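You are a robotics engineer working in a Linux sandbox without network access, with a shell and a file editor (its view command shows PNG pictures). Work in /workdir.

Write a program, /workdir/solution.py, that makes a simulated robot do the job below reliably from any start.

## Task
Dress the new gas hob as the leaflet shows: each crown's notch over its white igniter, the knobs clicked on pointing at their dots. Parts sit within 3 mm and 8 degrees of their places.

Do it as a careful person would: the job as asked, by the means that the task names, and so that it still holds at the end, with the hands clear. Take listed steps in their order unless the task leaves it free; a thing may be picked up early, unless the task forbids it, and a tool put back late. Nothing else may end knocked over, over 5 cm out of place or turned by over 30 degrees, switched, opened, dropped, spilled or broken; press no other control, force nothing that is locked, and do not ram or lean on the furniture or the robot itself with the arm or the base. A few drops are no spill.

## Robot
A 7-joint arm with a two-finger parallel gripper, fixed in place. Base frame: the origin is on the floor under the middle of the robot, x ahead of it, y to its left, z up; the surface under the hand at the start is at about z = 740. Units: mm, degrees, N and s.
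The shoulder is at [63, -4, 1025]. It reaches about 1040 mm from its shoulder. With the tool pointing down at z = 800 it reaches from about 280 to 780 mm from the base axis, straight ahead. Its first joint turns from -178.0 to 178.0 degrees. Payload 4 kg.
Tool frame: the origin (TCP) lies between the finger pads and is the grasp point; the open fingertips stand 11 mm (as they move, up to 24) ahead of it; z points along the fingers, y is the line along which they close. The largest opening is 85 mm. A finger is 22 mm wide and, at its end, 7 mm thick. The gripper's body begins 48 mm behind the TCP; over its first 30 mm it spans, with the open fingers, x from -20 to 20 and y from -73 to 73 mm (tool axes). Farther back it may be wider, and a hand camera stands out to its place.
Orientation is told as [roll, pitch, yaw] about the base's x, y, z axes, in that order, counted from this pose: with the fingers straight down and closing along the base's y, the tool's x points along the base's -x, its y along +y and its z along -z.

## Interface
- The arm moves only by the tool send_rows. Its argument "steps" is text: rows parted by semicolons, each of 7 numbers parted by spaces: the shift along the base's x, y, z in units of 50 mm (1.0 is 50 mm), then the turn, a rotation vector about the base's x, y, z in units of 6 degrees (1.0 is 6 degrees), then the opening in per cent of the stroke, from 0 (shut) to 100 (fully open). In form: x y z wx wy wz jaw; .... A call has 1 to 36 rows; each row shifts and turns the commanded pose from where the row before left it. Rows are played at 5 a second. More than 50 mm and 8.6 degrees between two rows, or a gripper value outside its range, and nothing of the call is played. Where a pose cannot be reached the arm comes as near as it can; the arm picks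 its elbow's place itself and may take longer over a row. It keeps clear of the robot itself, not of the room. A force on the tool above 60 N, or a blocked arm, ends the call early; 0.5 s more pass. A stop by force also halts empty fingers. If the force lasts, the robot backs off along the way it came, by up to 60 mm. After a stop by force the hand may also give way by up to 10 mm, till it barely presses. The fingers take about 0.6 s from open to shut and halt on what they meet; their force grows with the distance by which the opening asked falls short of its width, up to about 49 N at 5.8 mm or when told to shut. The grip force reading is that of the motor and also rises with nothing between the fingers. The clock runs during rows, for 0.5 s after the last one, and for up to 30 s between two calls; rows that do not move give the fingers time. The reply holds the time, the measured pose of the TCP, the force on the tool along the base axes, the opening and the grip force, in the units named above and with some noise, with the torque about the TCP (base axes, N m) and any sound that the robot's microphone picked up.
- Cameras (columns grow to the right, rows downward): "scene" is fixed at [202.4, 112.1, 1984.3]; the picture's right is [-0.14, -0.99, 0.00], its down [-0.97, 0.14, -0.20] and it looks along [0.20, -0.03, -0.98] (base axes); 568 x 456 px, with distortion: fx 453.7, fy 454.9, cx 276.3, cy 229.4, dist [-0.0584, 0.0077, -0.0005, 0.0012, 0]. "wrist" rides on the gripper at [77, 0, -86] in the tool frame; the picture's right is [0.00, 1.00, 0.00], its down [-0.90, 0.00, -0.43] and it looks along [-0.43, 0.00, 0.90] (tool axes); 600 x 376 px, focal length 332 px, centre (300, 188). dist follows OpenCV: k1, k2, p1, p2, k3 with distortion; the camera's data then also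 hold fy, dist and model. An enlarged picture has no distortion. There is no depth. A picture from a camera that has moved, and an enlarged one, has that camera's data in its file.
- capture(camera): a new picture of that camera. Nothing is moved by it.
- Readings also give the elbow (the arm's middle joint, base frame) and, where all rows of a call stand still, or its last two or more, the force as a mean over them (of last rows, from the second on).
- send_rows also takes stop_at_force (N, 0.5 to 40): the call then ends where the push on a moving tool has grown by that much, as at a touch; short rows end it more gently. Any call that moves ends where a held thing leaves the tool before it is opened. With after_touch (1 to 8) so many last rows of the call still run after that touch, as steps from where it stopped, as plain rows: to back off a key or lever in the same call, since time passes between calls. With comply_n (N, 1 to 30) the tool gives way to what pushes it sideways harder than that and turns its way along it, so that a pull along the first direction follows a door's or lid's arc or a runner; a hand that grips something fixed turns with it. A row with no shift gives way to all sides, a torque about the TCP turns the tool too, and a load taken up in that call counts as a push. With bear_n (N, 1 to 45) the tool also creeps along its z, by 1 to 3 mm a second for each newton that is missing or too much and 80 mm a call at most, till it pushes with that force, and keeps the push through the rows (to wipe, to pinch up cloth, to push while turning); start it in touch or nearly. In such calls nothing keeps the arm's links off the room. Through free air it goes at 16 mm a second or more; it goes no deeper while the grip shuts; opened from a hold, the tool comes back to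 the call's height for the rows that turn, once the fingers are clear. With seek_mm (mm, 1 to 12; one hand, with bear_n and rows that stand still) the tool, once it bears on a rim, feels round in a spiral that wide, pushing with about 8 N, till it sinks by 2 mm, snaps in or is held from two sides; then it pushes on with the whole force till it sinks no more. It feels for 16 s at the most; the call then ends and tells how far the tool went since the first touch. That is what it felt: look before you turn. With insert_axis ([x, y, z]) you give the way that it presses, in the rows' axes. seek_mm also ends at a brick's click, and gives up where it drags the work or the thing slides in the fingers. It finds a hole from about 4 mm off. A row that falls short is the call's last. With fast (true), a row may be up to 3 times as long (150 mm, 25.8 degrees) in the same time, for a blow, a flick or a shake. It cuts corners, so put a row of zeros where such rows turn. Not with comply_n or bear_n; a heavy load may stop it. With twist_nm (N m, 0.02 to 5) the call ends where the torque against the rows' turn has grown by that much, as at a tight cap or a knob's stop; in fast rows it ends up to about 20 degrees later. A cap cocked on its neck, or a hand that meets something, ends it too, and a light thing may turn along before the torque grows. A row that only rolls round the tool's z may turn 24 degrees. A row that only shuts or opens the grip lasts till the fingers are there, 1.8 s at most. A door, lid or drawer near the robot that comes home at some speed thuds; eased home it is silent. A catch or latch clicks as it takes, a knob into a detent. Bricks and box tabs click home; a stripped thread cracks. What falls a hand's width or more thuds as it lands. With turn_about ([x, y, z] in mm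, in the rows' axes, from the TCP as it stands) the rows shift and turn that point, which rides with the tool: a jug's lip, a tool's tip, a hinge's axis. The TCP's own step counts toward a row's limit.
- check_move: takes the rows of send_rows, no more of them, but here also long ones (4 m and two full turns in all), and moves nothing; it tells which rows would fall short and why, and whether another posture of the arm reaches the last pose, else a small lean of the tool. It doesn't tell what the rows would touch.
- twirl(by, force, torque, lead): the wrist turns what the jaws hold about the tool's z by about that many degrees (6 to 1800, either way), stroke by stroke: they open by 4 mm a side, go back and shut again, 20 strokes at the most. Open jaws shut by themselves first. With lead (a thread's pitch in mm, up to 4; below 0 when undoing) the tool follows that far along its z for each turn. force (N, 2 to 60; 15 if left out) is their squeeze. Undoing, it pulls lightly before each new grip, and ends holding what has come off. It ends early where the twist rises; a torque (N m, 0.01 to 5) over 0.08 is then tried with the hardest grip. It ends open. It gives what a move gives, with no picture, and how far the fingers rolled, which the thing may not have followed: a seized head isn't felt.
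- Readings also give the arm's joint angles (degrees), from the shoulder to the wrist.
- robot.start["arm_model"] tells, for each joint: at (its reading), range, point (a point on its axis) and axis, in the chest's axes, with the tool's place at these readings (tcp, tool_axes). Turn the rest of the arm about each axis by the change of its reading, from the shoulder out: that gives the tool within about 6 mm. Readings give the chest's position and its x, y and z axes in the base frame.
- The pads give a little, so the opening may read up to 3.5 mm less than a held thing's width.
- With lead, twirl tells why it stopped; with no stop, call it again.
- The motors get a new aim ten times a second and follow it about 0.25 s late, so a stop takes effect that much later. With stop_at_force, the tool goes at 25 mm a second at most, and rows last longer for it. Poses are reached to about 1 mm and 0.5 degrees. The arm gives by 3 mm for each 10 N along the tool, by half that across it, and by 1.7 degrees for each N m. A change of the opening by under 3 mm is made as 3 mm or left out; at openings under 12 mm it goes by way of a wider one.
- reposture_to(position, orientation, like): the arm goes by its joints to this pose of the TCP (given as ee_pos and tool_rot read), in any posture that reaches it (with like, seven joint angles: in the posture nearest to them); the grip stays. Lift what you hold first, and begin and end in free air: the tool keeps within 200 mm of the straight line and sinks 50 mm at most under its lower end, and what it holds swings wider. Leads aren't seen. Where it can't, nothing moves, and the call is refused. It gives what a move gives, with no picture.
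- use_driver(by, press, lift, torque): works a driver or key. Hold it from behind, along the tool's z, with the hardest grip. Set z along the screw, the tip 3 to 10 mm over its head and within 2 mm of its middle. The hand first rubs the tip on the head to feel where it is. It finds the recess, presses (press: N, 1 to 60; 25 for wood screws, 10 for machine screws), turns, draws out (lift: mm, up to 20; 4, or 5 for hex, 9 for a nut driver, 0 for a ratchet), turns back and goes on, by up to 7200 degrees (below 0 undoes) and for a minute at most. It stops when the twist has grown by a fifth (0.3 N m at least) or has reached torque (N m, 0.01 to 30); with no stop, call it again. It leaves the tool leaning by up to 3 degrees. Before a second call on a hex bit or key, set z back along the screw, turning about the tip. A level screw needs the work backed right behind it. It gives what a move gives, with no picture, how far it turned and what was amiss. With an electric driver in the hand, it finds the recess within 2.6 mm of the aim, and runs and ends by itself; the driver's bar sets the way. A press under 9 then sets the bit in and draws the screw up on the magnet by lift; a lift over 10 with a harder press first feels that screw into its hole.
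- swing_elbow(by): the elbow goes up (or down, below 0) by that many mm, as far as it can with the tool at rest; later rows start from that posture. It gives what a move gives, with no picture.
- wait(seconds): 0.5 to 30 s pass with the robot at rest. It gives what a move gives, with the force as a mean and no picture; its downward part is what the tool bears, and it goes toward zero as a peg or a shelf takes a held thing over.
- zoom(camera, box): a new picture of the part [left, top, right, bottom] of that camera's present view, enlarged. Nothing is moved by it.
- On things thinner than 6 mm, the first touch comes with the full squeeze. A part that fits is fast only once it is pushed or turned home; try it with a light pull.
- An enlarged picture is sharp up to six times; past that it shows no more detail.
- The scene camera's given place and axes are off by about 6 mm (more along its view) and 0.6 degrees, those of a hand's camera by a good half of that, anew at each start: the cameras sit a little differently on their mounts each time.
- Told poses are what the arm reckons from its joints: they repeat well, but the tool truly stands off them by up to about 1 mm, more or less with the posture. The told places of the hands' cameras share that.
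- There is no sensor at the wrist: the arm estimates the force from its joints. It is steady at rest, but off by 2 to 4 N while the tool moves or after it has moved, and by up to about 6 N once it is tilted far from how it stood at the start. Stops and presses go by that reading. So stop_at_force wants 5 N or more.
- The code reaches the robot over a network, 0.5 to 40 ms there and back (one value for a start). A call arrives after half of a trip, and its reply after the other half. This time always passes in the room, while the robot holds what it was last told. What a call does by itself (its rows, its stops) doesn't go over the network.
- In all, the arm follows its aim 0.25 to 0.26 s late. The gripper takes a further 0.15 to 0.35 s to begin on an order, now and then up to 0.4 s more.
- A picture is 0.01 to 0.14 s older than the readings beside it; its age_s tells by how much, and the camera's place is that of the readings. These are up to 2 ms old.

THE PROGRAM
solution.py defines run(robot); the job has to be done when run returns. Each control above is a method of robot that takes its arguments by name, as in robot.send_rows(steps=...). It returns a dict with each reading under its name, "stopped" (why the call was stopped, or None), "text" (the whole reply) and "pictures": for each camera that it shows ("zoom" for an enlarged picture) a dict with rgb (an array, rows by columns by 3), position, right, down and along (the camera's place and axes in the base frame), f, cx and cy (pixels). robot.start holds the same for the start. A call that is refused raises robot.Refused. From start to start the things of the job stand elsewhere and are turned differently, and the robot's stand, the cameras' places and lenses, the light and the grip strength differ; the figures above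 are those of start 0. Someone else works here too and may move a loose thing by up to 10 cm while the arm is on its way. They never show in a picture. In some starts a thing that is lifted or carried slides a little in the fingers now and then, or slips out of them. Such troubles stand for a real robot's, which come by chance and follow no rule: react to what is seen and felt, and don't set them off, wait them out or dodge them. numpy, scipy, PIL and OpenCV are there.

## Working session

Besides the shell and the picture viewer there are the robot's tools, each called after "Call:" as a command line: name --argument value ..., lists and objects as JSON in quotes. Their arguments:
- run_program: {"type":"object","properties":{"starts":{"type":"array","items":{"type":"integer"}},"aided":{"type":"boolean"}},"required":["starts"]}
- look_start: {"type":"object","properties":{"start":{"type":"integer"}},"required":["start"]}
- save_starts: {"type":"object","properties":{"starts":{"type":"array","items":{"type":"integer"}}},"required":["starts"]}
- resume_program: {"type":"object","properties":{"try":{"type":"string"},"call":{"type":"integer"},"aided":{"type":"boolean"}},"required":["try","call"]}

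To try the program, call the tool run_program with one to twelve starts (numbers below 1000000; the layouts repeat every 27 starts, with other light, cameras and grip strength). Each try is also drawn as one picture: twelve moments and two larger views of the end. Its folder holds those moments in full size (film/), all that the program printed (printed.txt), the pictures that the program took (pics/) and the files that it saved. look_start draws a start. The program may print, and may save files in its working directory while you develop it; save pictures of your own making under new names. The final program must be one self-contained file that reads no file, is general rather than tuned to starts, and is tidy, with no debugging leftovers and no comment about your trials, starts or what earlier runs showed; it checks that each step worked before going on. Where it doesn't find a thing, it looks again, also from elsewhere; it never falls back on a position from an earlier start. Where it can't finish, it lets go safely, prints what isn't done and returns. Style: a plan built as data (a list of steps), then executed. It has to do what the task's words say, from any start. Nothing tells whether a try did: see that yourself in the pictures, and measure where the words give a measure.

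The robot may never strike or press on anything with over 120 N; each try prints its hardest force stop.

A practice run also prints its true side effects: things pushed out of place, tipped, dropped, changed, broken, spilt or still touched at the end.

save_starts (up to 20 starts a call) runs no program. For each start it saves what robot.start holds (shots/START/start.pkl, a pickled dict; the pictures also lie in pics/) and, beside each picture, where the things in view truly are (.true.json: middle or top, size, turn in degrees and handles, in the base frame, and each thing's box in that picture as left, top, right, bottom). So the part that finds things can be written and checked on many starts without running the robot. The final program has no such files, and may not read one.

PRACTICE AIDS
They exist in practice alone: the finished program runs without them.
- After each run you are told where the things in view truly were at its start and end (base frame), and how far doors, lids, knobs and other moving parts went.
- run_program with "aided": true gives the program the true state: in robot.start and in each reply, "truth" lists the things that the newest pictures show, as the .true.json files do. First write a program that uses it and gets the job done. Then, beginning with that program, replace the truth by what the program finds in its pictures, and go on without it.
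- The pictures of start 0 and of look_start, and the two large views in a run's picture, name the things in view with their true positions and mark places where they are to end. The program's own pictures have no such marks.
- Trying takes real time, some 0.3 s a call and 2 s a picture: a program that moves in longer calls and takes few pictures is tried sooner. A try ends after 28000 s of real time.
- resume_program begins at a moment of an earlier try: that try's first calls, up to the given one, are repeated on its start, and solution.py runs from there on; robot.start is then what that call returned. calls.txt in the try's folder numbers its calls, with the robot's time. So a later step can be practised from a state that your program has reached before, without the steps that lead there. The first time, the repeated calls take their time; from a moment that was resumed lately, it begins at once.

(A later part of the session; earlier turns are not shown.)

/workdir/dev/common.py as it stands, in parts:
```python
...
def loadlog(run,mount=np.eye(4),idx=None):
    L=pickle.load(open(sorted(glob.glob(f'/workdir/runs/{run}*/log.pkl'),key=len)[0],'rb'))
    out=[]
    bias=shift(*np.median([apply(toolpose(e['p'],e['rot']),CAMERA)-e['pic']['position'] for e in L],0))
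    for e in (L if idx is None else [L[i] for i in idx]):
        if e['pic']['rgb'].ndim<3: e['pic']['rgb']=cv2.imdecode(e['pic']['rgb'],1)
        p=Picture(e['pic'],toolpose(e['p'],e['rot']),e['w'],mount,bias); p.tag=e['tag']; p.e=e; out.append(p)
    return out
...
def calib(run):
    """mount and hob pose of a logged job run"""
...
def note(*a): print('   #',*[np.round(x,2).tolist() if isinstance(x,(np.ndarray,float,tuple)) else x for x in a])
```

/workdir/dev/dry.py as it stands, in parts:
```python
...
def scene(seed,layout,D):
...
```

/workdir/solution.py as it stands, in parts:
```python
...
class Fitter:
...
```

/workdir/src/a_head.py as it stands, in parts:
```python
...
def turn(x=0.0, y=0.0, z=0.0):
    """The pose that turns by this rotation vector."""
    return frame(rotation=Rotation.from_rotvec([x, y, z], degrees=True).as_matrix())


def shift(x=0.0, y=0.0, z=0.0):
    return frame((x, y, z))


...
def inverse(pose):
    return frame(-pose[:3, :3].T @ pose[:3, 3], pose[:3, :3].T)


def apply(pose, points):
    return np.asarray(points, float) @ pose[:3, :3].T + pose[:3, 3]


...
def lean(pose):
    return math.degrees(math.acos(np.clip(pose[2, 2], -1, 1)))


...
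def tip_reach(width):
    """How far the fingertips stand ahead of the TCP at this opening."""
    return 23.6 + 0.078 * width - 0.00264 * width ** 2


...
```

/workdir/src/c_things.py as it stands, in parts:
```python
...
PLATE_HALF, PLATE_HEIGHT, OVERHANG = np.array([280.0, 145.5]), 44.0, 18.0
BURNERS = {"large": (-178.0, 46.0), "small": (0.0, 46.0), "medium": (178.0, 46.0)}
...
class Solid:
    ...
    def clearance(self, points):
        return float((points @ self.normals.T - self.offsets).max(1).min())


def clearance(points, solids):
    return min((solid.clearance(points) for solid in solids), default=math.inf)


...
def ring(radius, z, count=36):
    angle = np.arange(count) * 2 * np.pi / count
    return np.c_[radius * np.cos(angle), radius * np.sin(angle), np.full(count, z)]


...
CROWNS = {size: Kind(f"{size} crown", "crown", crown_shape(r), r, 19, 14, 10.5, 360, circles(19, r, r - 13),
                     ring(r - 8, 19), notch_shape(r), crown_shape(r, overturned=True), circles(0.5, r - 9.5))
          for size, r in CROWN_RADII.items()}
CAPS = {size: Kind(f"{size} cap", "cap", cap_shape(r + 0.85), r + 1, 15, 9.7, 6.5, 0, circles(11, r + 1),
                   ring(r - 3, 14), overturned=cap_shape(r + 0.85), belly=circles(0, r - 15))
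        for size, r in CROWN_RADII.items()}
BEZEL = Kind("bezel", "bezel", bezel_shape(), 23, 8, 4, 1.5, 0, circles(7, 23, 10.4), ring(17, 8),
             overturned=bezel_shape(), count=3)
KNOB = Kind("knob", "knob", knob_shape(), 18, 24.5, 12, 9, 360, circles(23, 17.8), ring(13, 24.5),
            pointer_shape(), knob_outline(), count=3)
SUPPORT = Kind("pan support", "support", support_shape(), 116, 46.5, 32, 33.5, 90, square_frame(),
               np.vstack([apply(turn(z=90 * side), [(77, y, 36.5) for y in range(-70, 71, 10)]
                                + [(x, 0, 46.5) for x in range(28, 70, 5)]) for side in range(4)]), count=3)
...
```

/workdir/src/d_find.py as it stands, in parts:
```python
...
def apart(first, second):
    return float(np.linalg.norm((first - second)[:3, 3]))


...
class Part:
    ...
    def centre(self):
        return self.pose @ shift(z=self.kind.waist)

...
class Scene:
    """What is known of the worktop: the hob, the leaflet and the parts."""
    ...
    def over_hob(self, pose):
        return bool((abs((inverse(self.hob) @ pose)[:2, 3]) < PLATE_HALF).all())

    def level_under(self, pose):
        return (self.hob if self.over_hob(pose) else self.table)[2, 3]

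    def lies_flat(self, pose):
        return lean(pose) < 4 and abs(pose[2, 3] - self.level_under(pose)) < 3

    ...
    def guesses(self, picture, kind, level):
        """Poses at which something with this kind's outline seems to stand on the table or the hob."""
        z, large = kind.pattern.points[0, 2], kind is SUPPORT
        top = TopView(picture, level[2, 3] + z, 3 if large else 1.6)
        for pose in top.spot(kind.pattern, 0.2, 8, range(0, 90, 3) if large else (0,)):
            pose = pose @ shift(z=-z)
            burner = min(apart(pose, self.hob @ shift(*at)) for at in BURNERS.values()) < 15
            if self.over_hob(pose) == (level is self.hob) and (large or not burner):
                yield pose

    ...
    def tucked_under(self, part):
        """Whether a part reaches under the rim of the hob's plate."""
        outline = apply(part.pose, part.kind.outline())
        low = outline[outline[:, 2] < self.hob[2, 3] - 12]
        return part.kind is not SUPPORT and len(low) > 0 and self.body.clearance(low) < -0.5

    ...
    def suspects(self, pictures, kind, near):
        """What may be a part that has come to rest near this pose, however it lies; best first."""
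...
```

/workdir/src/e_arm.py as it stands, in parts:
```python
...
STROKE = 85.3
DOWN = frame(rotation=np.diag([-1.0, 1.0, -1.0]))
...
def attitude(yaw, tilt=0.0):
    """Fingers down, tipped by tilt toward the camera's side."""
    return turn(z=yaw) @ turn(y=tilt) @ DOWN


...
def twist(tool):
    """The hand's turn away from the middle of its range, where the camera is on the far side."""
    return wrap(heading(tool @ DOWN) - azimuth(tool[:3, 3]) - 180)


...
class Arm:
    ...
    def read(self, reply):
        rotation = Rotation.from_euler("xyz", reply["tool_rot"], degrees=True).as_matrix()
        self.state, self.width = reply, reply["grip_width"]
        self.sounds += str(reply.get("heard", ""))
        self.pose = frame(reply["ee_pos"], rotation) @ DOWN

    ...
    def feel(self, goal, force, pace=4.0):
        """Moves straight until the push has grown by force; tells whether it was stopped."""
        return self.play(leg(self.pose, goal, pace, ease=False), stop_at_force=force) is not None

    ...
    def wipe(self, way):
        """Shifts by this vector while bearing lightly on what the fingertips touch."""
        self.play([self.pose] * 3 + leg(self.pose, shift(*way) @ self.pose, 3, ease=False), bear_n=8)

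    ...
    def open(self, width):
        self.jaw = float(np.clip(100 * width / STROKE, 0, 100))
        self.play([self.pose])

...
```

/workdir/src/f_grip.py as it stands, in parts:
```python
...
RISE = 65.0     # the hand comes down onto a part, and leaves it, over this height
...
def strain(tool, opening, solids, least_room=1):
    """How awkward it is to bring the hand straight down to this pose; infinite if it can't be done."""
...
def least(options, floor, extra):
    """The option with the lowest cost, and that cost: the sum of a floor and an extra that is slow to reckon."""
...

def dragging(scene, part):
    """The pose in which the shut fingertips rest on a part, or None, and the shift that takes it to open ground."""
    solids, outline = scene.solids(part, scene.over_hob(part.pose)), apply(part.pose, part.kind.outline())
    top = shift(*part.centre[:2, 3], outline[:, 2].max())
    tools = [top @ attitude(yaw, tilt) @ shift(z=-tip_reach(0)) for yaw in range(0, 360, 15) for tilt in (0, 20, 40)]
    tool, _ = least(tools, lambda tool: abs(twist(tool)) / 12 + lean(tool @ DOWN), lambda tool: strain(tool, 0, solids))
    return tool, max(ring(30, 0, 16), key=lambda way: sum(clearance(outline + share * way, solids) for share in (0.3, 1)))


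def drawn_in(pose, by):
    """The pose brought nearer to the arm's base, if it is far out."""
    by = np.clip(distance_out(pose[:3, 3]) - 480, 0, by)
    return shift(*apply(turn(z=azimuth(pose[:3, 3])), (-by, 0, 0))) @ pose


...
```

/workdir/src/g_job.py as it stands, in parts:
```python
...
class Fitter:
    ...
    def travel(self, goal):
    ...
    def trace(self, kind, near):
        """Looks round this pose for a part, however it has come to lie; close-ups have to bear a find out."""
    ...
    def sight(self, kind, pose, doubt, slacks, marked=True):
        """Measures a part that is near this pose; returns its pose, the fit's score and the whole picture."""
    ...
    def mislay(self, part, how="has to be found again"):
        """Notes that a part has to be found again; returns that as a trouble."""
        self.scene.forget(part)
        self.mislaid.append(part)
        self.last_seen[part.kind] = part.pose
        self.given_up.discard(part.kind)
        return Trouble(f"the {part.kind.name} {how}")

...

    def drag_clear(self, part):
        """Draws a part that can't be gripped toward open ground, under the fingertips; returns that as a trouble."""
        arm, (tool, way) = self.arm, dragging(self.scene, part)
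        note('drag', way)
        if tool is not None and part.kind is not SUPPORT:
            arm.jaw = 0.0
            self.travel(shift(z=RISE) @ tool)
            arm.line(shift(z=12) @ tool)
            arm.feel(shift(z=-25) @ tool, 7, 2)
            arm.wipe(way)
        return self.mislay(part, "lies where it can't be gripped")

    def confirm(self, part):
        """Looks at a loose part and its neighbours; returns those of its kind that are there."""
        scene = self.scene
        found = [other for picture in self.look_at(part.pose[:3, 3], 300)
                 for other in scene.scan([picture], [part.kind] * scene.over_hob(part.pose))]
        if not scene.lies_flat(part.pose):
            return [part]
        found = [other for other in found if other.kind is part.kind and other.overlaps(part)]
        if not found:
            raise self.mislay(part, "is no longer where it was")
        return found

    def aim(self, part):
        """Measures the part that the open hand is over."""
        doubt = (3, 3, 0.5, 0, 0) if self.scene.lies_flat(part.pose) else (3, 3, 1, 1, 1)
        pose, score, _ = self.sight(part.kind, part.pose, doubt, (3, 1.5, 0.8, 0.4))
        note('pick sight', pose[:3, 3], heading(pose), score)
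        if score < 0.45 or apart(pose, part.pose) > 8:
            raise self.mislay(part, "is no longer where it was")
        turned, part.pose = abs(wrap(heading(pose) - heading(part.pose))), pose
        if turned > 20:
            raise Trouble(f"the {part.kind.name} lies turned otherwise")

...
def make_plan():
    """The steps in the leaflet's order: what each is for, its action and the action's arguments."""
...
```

View /workdir/dev/a.png

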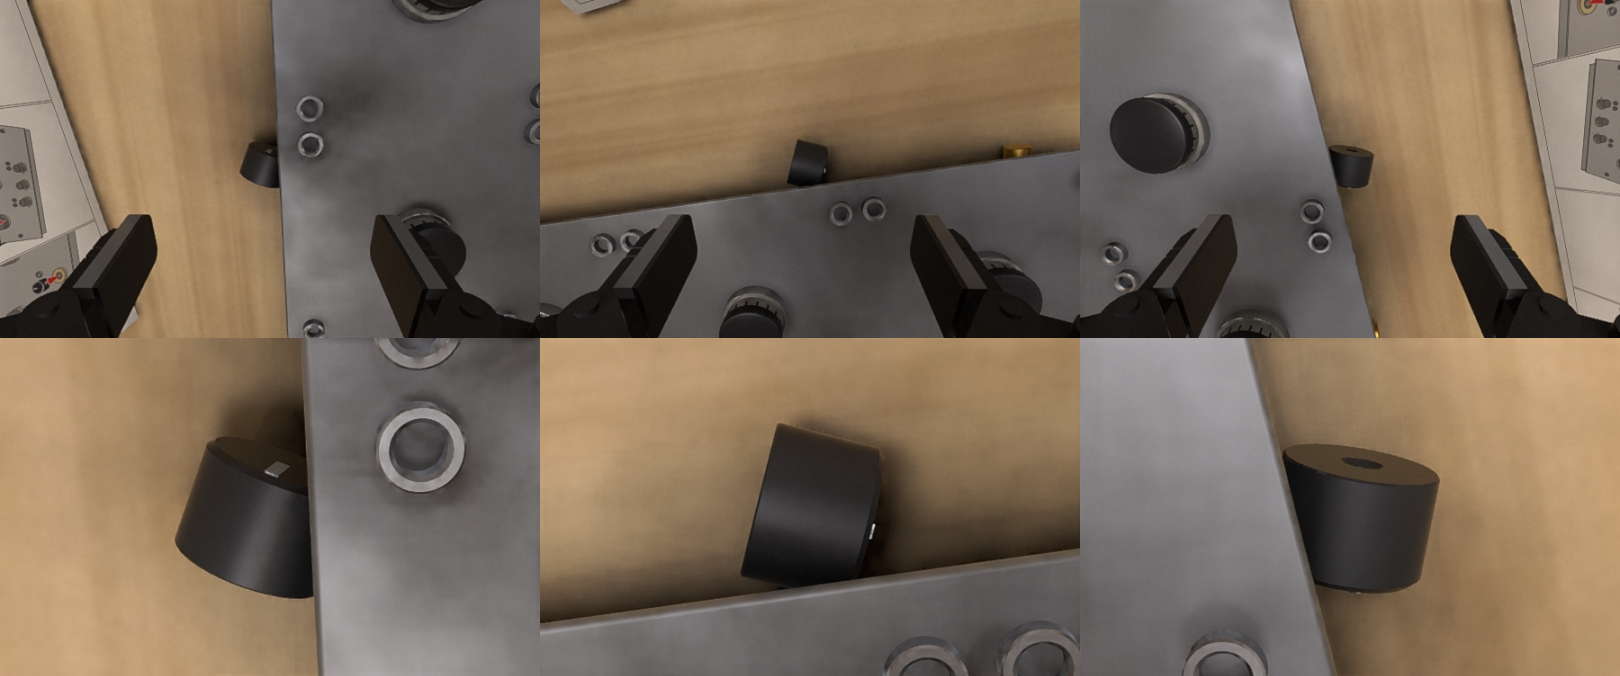

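```bash
cd /workdir; python - <<'E'
def sub(f,a,b):
    s=open(f).read(); assert s.count(a)==1,(f,a,s.count(a)); open(f,'w').write(s.replace(a,b))
s=open('src/f_grip.py').read()
i=s.index('def dragging('); j=s.index('def drawn_in(')
s=s[:i]+'''def dragging_holds(part, level):
    """Cost, tool pose and opening of pinches on a part, also off its middle, and of shut fingertips on its top."""
    outline, middle = apply(part.pose, part.kind.outline()), apply(part.pose, (0, 0, part.kind.height / 2))
    yaws = math.degrees(math.atan2(part.pose[1, 2], part.pose[0, 2])) + np.arange(0, 360, 10)
    for yaw, tilt in itertools.product(yaws, (0, 20, 40)):
        facing = attitude(yaw, tilt)
        yield 90 + tilt, shift(*middle[:2], outline[:, 2].max()) @ facing @ shift(z=-tip_reach(0)), 0
        along, width = abs(facing[:3, 1] @ part.pose[:3, 2]), np.ptp(outline @ facing[:3, 1])
        tips = shift(*middle[:2], max(middle[2] - 8, level + 2 + 11 * math.sin(math.radians(tilt))))
        for aside in range(-15, 16, 3) if along < 0.1 or along > 0.99 else ():
            yield 3 * abs(aside) + tilt, tips @ facing @ shift(aside, 0, -tip_reach(width)), width + 11


def dragging(scene, part):
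    """The easiest of those holds, or None, and the shift that takes the part to open ground."""
    solids, outline = scene.solids(part, scene.over_hob(part.pose)), apply(part.pose, part.kind.outline())
    hold, _ = least(dragging_holds(part, scene.level_under(part.pose)), lambda hold: hold[0] + abs(twist(hold[1])) / 12,
                    lambda hold: strain(*hold[1:], solids))
    ways = ring(45, 0, 16)
    return hold, max(ways, key=lambda way: sum(clearance(outline + share * way, solids) for share in (0.3, 1)))


'''+s[j:]
open('src/f_grip.py','w').write(s)
s=open('src/g_job.py').read()
i=s.index('    def drag_clear('); j=s.index('    def confirm(')
s=s[:i]+'''    def drag_clear(self, part):
        """Draws a part that can't be lifted toward open ground; returns that as a trouble."""
        arm, (hold, way) = self.arm, dragging(self.scene, part)
        note('drag', way, hold and (hold[0], hold[2]))
        if hold and part.kind is not SUPPORT:
            _, tool, opening = hold
            arm.jaw = 100 * opening / STROKE
            self.travel(shift(z=RISE) @ tool)
            if opening:
                arm.feel(tool, 7)
                arm.open(0)
                arm.feel(shift(*way[:2], 1) @ arm.pose, 12)
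                arm.open(opening)
            else:
                arm.feel(shift(z=-25) @ tool, 7, 3)
                arm.wipe(way)
            part.pose = shift(*way) @ part.pose
        return self.mislay(part, "lies where it can't be lifted")

'''+s[j:]
open('src/g_job.py','w').write(s)
sub('src/d_find.py','''    def level_under(self, pose):''','''    def on_burner(self, pose):
        return any(math.dist((inverse(self.hob) @ pose)[:2, 3], at) < 15 for at in BURNERS.values())

    def level_under(self, pose):''')
sub('src/d_find.py','''            burner = min(apart(pose, self.hob @ shift(*at)) for at in BURNERS.values()) < 15
            if self.over_hob(pose) == (level is self.hob) and (large or not burner):
''','''            if self.over_hob(pose) == (level is self.hob) and (large or not self.on_burner(pose)):
''')
sub('src/g_job.py','''        """Measures the part that the open hand is over."""
        doubt = (3, 3, 0.5, 0, 0) if self.scene.lies_flat(part.pose) else (3, 3, 1, 1, 1)
        pose, score, _ = self.sight(part.kind, part.pose, doubt, (3, 1.5, 0.8, 0.4))
''','''        """Measures the part that the open hand is over; on a burner, the igniter may mask a notch."""
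        doubt = (3, 3, 0.5, 0, 0) if self.scene.lies_flat(part.pose) else (3, 3, 1, 1, 1)
        marked = not self.scene.on_burner(part.pose)
        pose, score, _ = self.sight(part.kind, part.pose, doubt, (3, 1.5, 0.8, 0.4), marked)
''')
E
cat > dev/m25.py <<'E'
from common import *
import time
run='027_start33'
hob,m=calib(run); tr=open(f'../runs/{run}/trace.txt').read().split('\n')
i=[k for k,l in enumerate(tr) if l.startswith('   # hob [')][0]; n=sum(' capture ' in l for l in tr[:i])
W=loadlog(run,m,idx=range(n-6,n-3)); S=Scene(hob,W)
for _,_,(seat,) in make_plan()[1:12]: S.parts.append(Part(seat.kind,hob@seat.pose,1,True))
def show(q):
    t=time.time(); h,w=dragging(S,q)
    print(q.kind.name,apply(inverse(hob),q.centre[:3,3]),round(lean(q.pose)),'tucked',S.tucked_under(q),h and (h[0],round(lean(h[1]@DOWN)),round(h[2])),w,round(time.time()-t,1),flush=True)
P=loadlog(run,m,idx=[357,359,361]); q=S.suspects(P,KNOB,shift(595,-77,750))[0]; show(q)
for where in ((0,1),(1,0),(-1,0),(0,-1)):
  edge=(PLATE_HALF-OVERHANG)*where; u=np.array(where,float); wy=math.degrees(math.atan2(u[1],u[0]))
  def at(k,d,rot,z): return Part(k,S.table@shift(*(edge+u*d),z)@rot@shift(z=-k.waist))
  for yaw in (90,70,45,0):
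    a=math.radians(yaw); show(at(KNOB,18*abs(math.sin(a))+12.3*abs(math.cos(a)),turn(z=wy+yaw)@turn(y=90),18))
  for k in (KNOB,BEZEL,CROWNS['small'],CAPS['large']): show(at(k,k.radius,np.eye(4),k.waist))
E
cd dev; python m25.py
```

```text
knob [ 57.07 154.38 -26.02] 90 tucked True (45, 0, 36) [45.  0.  0.] 0.2
knob [  0.  145.5 -26. ] 90 tucked True (45, 0, 36) [45.  0.  0.] 0.2
knob [  0.   148.62 -26.  ] 90 tucked True (0, 0, 36) [ 41.57 -17.22   0.  ] 0.0
knob [  0.   148.93 -26.  ] 90 tucked True (0, 0, 36) [ 41.57 -17.22   0.  ] 0.0
knob [ -0.  139.8 -26. ] 90 tucked True (0, 0, 47) [45.  0.  0.] 0.0
knob [  0.  145.5 -32. ] 0 tucked True (45, 0, 47) [45.  0.  0.] 1.9
bezel [  0.  150.5 -40. ] 0 tucked True (36, 0, 57) [45.  0.  0.] 1.6
small crown [  0.  149.5 -30. ] 0 tucked True (45, 0, 55) [45.  0.  0.] 1.7
large cap [  0.  160.5 -34.3] 0 tucked True (18, 0, 77) [45.  0.  0.] 0.8
knob [280.   0. -26.] 90 tucked True (45, 0, 36) [ -0. -45.   0.] 0.2
knob [283.12   0.   -26.  ] 90 tucked True (0, 0, 47) [-17.22 -41.57   0.  ] 0.0
knob [283.43   0.   -26.  ] 90 tucked True (0, 0, 47) [-17.22 -41.57   0.  ] 0.0
knob [274.3   0.  -26. ] 90 tucked True (0, 0, 36) [-17.22 -41.57   0.  ] 0.0
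knob [280.   0. -32.] 0 tucked True (45, 0, 47) [ -0. -45.   0.] 1.9
bezel [285.   0. -40.] 0 tucked True (36, 0, 57) [ -0. -45.   0.] 1.7
small crown [284.   0. -30.] 0 tucked True (45, 0, 55) [ -0. -45.   0.] 1.8
large cap [295.    0.  -34.3] 0 tucked True (18, 0, 77) [ -0. -45.   0.] 0.9
knob [-280.    0.  -26.] 90 tucked True (0, 0, 47) [-17.22  41.57   0.  ] 0.0
knob [-283.12    0.    -26.  ] 90 tucked True (0, 0, 36) [-17.22  41.57   0.  ] 0.0
knob [-283.43    0.    -26.  ] 90 tucked True (0, 0, 36) [-17.22  41.57   0.  ] 0.0
knob [-274.3    0.   -26. ] 90 tucked True (0, 0, 36) [-17.22  41.57   0.  ] 0.0
knob [-280.    0.  -32.] 0 tucked True (45, 0, 47) [ 0. 45.  0.] 1.9
bezel [-285.    0.  -40.] 0 tucked True (36, 0, 57) [ 0. 45.  0.] 1.7
small crown [-284.    0.  -30.] 0 tucked True (45, 0, 55) [ 0. 45.  0.] 1.7
large cap [-295.     0.   -34.3] 0 tucked True (18, 0, 77) [ 0. 45.  0.] 0.8
knob [   0.  -145.5  -26. ] 90 tucked True (36, 0, 36) [-45.   0.   0.] 0.1
knob [   0.   -148.62  -26.  ] 90 tucked True (58, 40, 47) [-45.   0.   0.] 0.1
knob [  -0.   -148.93  -26.  ] 90 tucked True (47, 20, 36) [-45.   0.   0.] 0.1
knob [   0.  -139.8  -26. ] 90 tucked True (18, 0, 47) [-45.   0.   0.] 0.0
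knob [   0.  -145.5  -32. ] 0 tucked True (36, 0, 47) [-45.   0.   0.] 0.3
bezel [   0.  -150.5  -40. ] 0 tucked True None [-45.   0.   0.] 0.8
small crown [   0.  -149.5  -30. ] 0 tucked True None [-45.   0.   0.] 0.8
large cap [   0.  -160.5  -34.3] 0 tucked True None [-45.   0.   0.] 0.7
```

```bash
cd /workdir; python - <<'E'
def sub(f,a,b):
    s=open(f).read(); assert s.count(a)==1,(f,a,s.count(a)); open(f,'w').write(s.replace(a,b))
sub('src/d_find.py','''        return bool((abs((inverse(self.hob) @ pose)[:2, 3]) < PLATE_HALF).all())
''','''        """Whether this place is within the hob's outline, the space under the plate's rim excepted."""
        place = (inverse(self.hob) @ pose)[:3, 3]
        return bool((abs(place[:2]) < PLATE_HALF - (OVERHANG + 3) * (place[2] < -6)).all())
''')
E
grep -n 'over_hob\|level_under' src/*.py | cut -c1-170; cd dev; python m25.py | head -18
cat > exp_resume.py <<'E'

DONE, LOST = 11, [Part(KNOB, shift(595, -77, 750))]
_survey = Fitter.survey
def _preset(self):
    _survey(self)
    for _, _, (seat,) in _PLAN[1:1 + DONE]:
        seat.part = Part(seat.kind, self.scene.hob @ seat.pose, 1, True)
        self.scene.parts.append(seat.part)
        self.seats.append(seat)
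    self.mislaid += LOST
Fitter.survey = _preset
_PLAN = make_plan()
def make_plan():
    return [_PLAN[0], _PLAN[1 + DONE]]
_run0 = _run
def _run(robot):
    robot.start = {**robot.wait(seconds=0.5), "pictures": robot.r.capture(camera="wrist")["pictures"]}
    _run0(robot)
E
cd ..; cat src/*.py dev/hook.py dev/exp_resume.py > solution.py; python -c "import solution"
```

```text
src/d_find.py:232:            if self.over_hob(part.pose):
src/d_find.py:246:    def over_hob(self, pose):
src/d_find.py:254:    def level_under(self, pose):
src/d_find.py:255:        return (self.hob if self.over_hob(pose) else self.table)[2, 3]
src/d_find.py:258:        return lean(pose) < 4 and abs(pose[2, 3] - self.level_under(pose)) < 3
src/d_find.py:282:        if not self.over_hob(pose) and pose[2, 3] < self.hob[2, 3]:
src/d_find.py:297:        points = np.array([place[:3, 3] for place in around if not self.over_hob(place)]).reshape(-1, 3)
src/d_find.py:299:        return self.over_hob(pose) or (warmth > self.tone[1] - 0.2).sum() > 0.5 * np.isfinite(warmth).sum()
src/d_find.py:330:            if self.over_hob(pose) == (level is self.hob) and (large or not self.on_burner(pose)):
src/d_find.py:336:        found = [self.examine(pictures, part.kind, part.pose) for part in earlier if self.over_hob(part.pose)]
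src/d_find.py:388:            part.pose = shift(*part.pose[:2, 3], self.level_under(part.pose)) @ turn(z=heading(part.pose))
src/f_grip.py:95:    around = scene.solids(part, on_hob=scene.over_hob(part.pose))
src/f_grip.py:127:    solids, outline = scene.solids(part, scene.over_hob(part.pose)), apply(part.pose, part.kind.outline())
src/f_grip.py:128:    hold, _ = least(dragging_holds(part, scene.level_under(part.pose)), lambda hold: hold[0] + abs(twist(hold[1])) / 12,
src/g_job.py:155:        pictures = self.look_round((*near[:2, 3], scene.level_under(near)), 320 + farther)
src/g_job.py:226:                if clearance(apply(place, kind.outline()), scene.solids(part, scene.over_hob(place))) > 5]
src/g_job.py:233:                ways = [(righting_grips(part, scene.level_under(part.pose)), None, False)]
src/g_job.py:237:            untidy = scene.over_hob(part.pose) or not scene.lies_flat(part.pose)
src/g_job.py:272:                 for other in scene.scan([picture], [part.kind] * scene.over_hob(part.pose))]
src/g_job.py:312:        if self.scene.lies_flat(pose) and not self.scene.over_hob(pose):
knob [ 58.68 151.46 -27.09] 49 tucked True (45, 0, 46) [45.  0.  0.] 0.0
knob [  0.  145.5 -26. ] 90 tucked True (45, 0, 36) [45.  0.  0.] 0.1
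knob [  0.   148.62 -26.  ] 90 tucked True None [45.  0.  0.] 0.3
knob [  0.   148.93 -26.  ] 90 tucked True None [45.  0.  0.] 0.4
knob [ -0.  139.8 -26. ] 90 tucked True None [45.  0.  0.] 0.3
knob [  0.  145.5 -32. ] 0 tucked True (45, 0, 47) [45.  0.  0.] 1.7
bezel [  0.  150.5 -40. ] 0 tucked True (36, 0, 57) [45.  0.  0.] 1.4
small crown [  0.  149.5 -30. ] 0 tucked True (45, 0, 55) [45.  0.  0.] 1.4
large cap [  0.  160.5 -34.3] 0 tucked True (18, 0, 77) [45.  0.  0.] 0.6
knob [280.   0. -26.] 90 tucked True (45, 0, 36) [ -0. -45.   0.] 0.2
knob [283.12   0.   -26.  ] 90 tucked True None [ -0. -45.   0.] 0.3
knob [283.43   0.   -26.  ] 90 tucked True None [ -0. -45.   0.] 0.3
knob [274.3   0.  -26. ] 90 tucked True None [ -0. -45.   0.] 0.3
knob [280.   0. -32.] 0 tucked True (45, 0, 47) [ -0. -45.   0.] 1.5
bezel [285.   0. -40.] 0 tucked True (36, 0, 57) [ -0. -45.   0.] 1.4
small crown [284.   0. -30.] 0 tucked True (45, 0, 55) [ -0. -45.   0.] 1.4
large cap [295.    0.  -34.3] 0 tucked True (18, 0, 77) [ -0. -45.   0.] 0.7
knob [-280.    0.  -26.] 90 tucked True (45, 0, 36) [ 0. 45.  0.] 0.2Traceback (most recent call last):
  File "/workdir/dev/m25.py", line 16, in <module>
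    a=math.radians(yaw); show(at(KNOB,18*abs(math.sin(a))+12.3*abs(math.cos(a)),turn(z=wy+yaw)@turn(y=90),18))
                         ~~~~^^^^^^^^^^^^^^^^^^^^^^^^^^^^^^^^^^^^^^^^^^^^^^^^^^^^^^^^^^^^^^^^^^^^^^^^^^^^^^^^^
  File "/workdir/dev/m25.py", line 10, in show
    print(q.kind.name,apply(inverse(hob),q.centre[:3,3]),round(lean(q.pose)),'tucked',S.tucked_under(q),h and (h[0],round(lean(h[1]@DOWN)),round(h[2])),w,round(time.time()-t,1),flush=True)
    ~~~~~^^^^^^^^^^^^^^^^^^^^^^^^^^^^^^^^^^^^^^^^^^^^^^^^^^^^^^^^^^^^^^^^^^^^^^^^^^^^^^^^^^^^^^^^^^^^^^^^^^^^^^^^^^^^^^^^^^^^^^^^^^^^^^^^^^^^^^^^^^^^^^^^^^^^^^^^^^^^^^^^^^^^^^^^^^^^^^^^^^^
BrokenPipeError: [Errno 32] Broken pipe
Exception ignored on flushing sys.stdout:
BrokenPipeError: [Errno 32] Broken pipe
```

Call:
resume_program --try "027_start33" --call 789 --aided true

```text
start 33: the program ran to its end; ended at 1928 s after 147 calls; force stops 0; side effects: none; picture: runs/028_start33/film.png
truly, at the start (base frame, mm): large burner crown middle [417.0, -435.0, 749.0], turned 141.0 degrees; small burner crown middle [511.0, -380.0, 749.0], turned 53.0 degrees; medium burner crown middle [295.0, -433.0, 749.0], turned 81.0 degrees; large burner cap middle [444.0, -539.0, 747.0], turned -115.0 degrees; small burner cap middle [717.0, -553.0, 747.0], turned -166.0 degrees; medium burner cap middle [617.0, -488.0, 747.0], turned -145.0 degrees; brass knob bezel middle [667.0, 29.0, 744.0], turned -40.0 degrees; brass knob bezel middle [669.0, -93.0, 744.0], turned -3.0 degrees; brass knob bezel middle [634.0, 171.0, 744.0], turned 42.0 degrees; pan support middle [384.0, 370.0, 763.0], turned 93.0 degrees; pan support middle [578.0, 444.0, 763.0], turned 2.0 degrees; pan support middle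 [821.0, 212.0, 763.0], turned 169.0 degrees; hob knob middle [691.0, -259.0, 752.0], turned -176.0 degrees; hob knob middle [641.0, -367.0, 752.0], turned -157.0 degrees; hob knob middle [799.0, -429.0, 752.0], turned 143.0 degrees; gas hob middle [440.0, -20.0, 772.0], turned -90.0 degrees
truly, at the end (base frame, mm): large burner crown middle [487.0, 158.0, 794.0], turned -90.0 degrees; medium burner crown middle [487.0, -198.0, 794.0], turned -90.0 degrees; large burner cap middle [487.0, 158.0, 805.0], turned -25.0 degrees; small burner cap middle [486.0, -20.0, 805.0], turned 168.0 degrees; medium burner cap middle [487.0, -199.0, 805.0], turned -147.0 degrees; brass knob bezel middle [340.0, -105.0, 788.0], turned -115.0 degrees; brass knob bezel middle [341.0, -20.0, 788.0], turned 32.0 degrees; brass knob bezel middle [340.0, 65.0, 788.0], turned 40.0 degrees; pan support middle [384.0, 370.0, 763.0], turned 93.0 degrees; pan support middle [578.0, 444.0, 763.0], turned 2.0 degrees; pan support middle [821.0, 212.0, 763.0], turned 169.0 degrees; hob knob middle [340.0, -105.0, 805.0], turned -90.0 degrees; hob knob middle [340.0, 65.0, 805.0], turned -90.0 degrees; hob knob middle [340.0, -20.0, 805.0], turned -90.0 degrees; gas hob middle [441.0, -20.0, 772.0], turned -90.0 degrees
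the knob lies where it can't be lifted; trying again
The hob is dressed.
```

```bash
cd /workdir; sed -i 's/for aside in range(-15, 16, 3) if along/for aside in range(-21, 22, 3) if along/' src/f_grip.py; grep '#' runs/028_start33/trace.txt | grep -v '#    ' | cut -c1-140; awk '/# drag/{f=1} f{print; n++} n>7{exit}' runs/028_start33/trace.txt | cut -c1-170; cd dev; python m25.py 2>&1 | head -9
```

```text
   # hob [440.04, -20.02, 784.49] -90.02 touch 784.5 mount [3.23, 2.65, 4.21] 0.46
   # parts 3 leaflet True
   # suspect knob [594.04, -77.58, 758.46] 90.2 0.59
   # traced knob [594.71, -77.69, 758.27] 15.09 89.62 0.6
   # REVIEWED medium cap 0.65 -0.48 0.09 0.0 0.95 
   # REVIEWED small cap 0.31 0.42 0.07 0.0 0.93 
   # drag [45.0, 0.0, 0.0] [45.0, 35.74]
   # TROUBLE the knob lies where it can't be lifted
   # suspect knob [571.22, -107.52, 782.43] 47.43 0.74
   # suspect knob [640.17, -77.88, 757.46] 89.12 0.54
   # traced knob [640.48, -77.65, 758.17] 22.49 89.91 0.61
   # REVIEWED small cap 0.29 0.17 0.08 0.0 0.92 
   # choose knob [645.08, -66.56, 758.15] 22.49 -135 16 False 258.84
   # choose knob [645.08, -66.56, 758.15] 22.49 -135 16 False 258.84
   # gripped 35.2 [[-0.61, 0.54, -0.63], [0.09, -0.04, -0.44]]
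   # aside ([347.0, -228.0, 789.0], 15, 59)
   # suspect knob [344.98, -226.1, 798.62] 1.14 0.89
   # traced knob [345.01, -226.32, 797.54] -159.08 0.09 1.18
   # REVIEWED bezel 0.25 -0.88 1.13 0.0 0.93 
   # REVIEWED medium cap 0.76 -0.72 0.15 0.0 0.96 
   # choose knob [344.78, -225.81, 784.49] -159.08 -110 0 True 5.95
   # choose knob [344.91, -226.19, 784.49] -159.08 -110 0 True 5.94
   # pick sight [345.09, -225.82, 784.58] -159.33 0.91
   # gripped 36.0 [[-0.31, 0.18, 0.56], [-0.2, 0.1, 0.07]]
   # lowered 0.47 1.4 0.38 0.0 [-1.3, 0.0, -1.0] 
   # PLACED knob 0.09 0.36 0.11 0.02 0.84 snap
   # drag [45.0, 0.0, 0.0] [45.0, 35.74]
47 1720.8 send 7  [607.8, -83.9, 838.3] [-0.2, -0.1, 157.5] F [-0.6, 0.8, -0.8] w 35.6 q [7, 47, 29, 81, -24, 59, 4]  
48 1724.7 send 17 {'stop_at_force': 7} [608.6, -84.1, 774.1] [0.3, -0.2, 157.0] F [-2.1, 0.9, -1.2] w 35.6 q [6, 52, 27, 83, -26, 52, 6]  
49 1725.8 send 1  [608.6, -84.1, 774.2] [-0.2, 0.0, 157.0] F [-0.8, 0.3, -0.6] w 24.8 q [6, 52, 26, 83, -27, 51, 6]  {'mean force': [-1.01, 0.49, -0.77]}
50 1728.7 send 12 {'stop_at_force': 12} [653.9, -83.6, 775.4] [-0.1, 0.0, 157.1] F [-0.7, -0.3, -1.0] w 24.8 q [6, 57, 28, 72, -28, 58, 4]  
51 1729.8 send 1  [653.9, -83.6, 775.4] [-0.1, 0.0, 157.1] F [-1.0, -0.3, -1.2] w 36.0 q [6, 57, 28, 72, -28, 58, 3]  {'mean force': [-0.87, -0.2, -1.25]}
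   # TROUBLE the knob lies where it can't be lifted
52 1731.5 send 6  [653.8, -83.6, 815.5] [-0.1, 0.0, 157.1] F [-1.6, 0.1, -0.8] w 36.0 q [6, 54, 29, 70, -26, 63, 2]  
knob [ 58.68 151.46 -27.09] 49 tucked True (54, 0, 46) [45.  0.  0.] 0.0
knob [  0.  145.5 -26. ] 90 tucked True (63, 0, 36) [45.  0.  0.] 0.1
knob [  0.   148.62 -26.  ] 90 tucked True (63, 0, 36) [45.  0.  0.] 0.2
knob [  0.   148.93 -26.  ] 90 tucked True None [45.  0.  0.] 0.5
knob [ -0.  139.8 -26. ] 90 tucked True (63, 0, 47) [45.  0.  0.] 0.2
knob [  0.  145.5 -32. ] 0 tucked True (54, 0, 47) [45.  0.  0.] 1.7
bezel [  0.  150.5 -40. ] 0 tucked True (36, 0, 57) [45.  0.  0.] 1.5
small crown [  0.  149.5 -30. ] 0 tucked True (45, 0, 55) [45.  0.  0.] 1.5
large cap [  0.  160.5 -34.3] 0 tucked True (18, 0, 77) [45.  0.  0.] 0.6
```

```bash
cd /workdir; python - <<'E'
def sub(f,a,b):
    s=open(f).read(); assert s.count(a)==1,(f,a,s.count(a)); open(f,'w').write(s.replace(a,b))
sub('src/f_grip.py','''        for aside in range(-21, 22, 3) if along < 0.1 or along > 0.99 else ():
            yield 3 * abs(aside) + tilt, tips @ facing @ shift(aside, 0, -tip_reach(width)), width + 11
''','''        for aside in range(-21, 22, 3):
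            cost = aside ** 2 / 3 + tilt + 600 * along * (1 - along)
            yield cost, tips @ facing @ shift(aside, 0, -tip_reach(width)), width + 11
''')
E
cd dev; python m25.py 2>&1 | sed -n '1,9p;26,33p'; cd ..; cat src/*.py dev/hook.py dev/exp_inject.py > solution.py; python -c "import solution"
```

```text
knob [ 58.68 151.46 -27.09] 49 tucked True (np.float64(48.00000000000007), 0, 46) [45.  0.  0.] 0.1
knob [  0.  145.5 -26. ] 90 tucked True (np.float64(75.00005644070812), 0, 36) [45.  0.  0.] 0.5
knob [  0.   148.62 -26.  ] 90 tucked True (np.float64(82.00226267815574), 0, 46) [45.  0.  0.] 0.6
knob [  0.   148.93 -26.  ] 90 tucked True (np.float64(155.53221369156824), 0, 53) [45.  0.  0.] 2.1
knob [ -0.  139.8 -26. ] 90 tucked True (np.float64(108.00000000000006), 0, 47) [45.  0.  0.] 1.4
knob [  0.  145.5 -32. ] 0 tucked True (np.float64(75.27343636411344), 0, 47) [45.  0.  0.] 2.1
bezel [  0.  150.5 -40. ] 0 tucked True (np.float64(48.27343636411343), 0, 57) [45.  0.  0.] 1.6
small crown [  0.  149.5 -30. ] 0 tucked True (np.float64(48.27343636411343), 0, 55) [45.  0.  0.] 1.7
large cap [  0.  160.5 -34.3] 0 tucked True (np.float64(12.241881400860256), 0, 77) [45.  0.  0.] 0.7
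knob [   0.  -145.5  -26. ] 90 tucked True None [-45.   0.   0.] 1.1
knob [   0.   -148.62  -26.  ] 90 tucked True None [-45.   0.   0.] 1.1
knob [  -0.   -148.93  -26.  ] 90 tucked True None [-45.   0.   0.] 1.0
knob [   0.  -139.8  -26. ] 90 tucked True None [-45.   0.   0.] 1.2
knob [   0.  -145.5  -32. ] 0 tucked True None [-45.   0.   0.] 1.1
bezel [   0.  -150.5  -40. ] 0 tucked True None [-45.   0.   0.] 1.1
small crown [   0.  -149.5  -30. ] 0 tucked True None [-45.   0.   0.] 1.1
large cap [   0.  -160.5  -34.3] 0 tucked True None [-45.   0.   0.] 1.0
```

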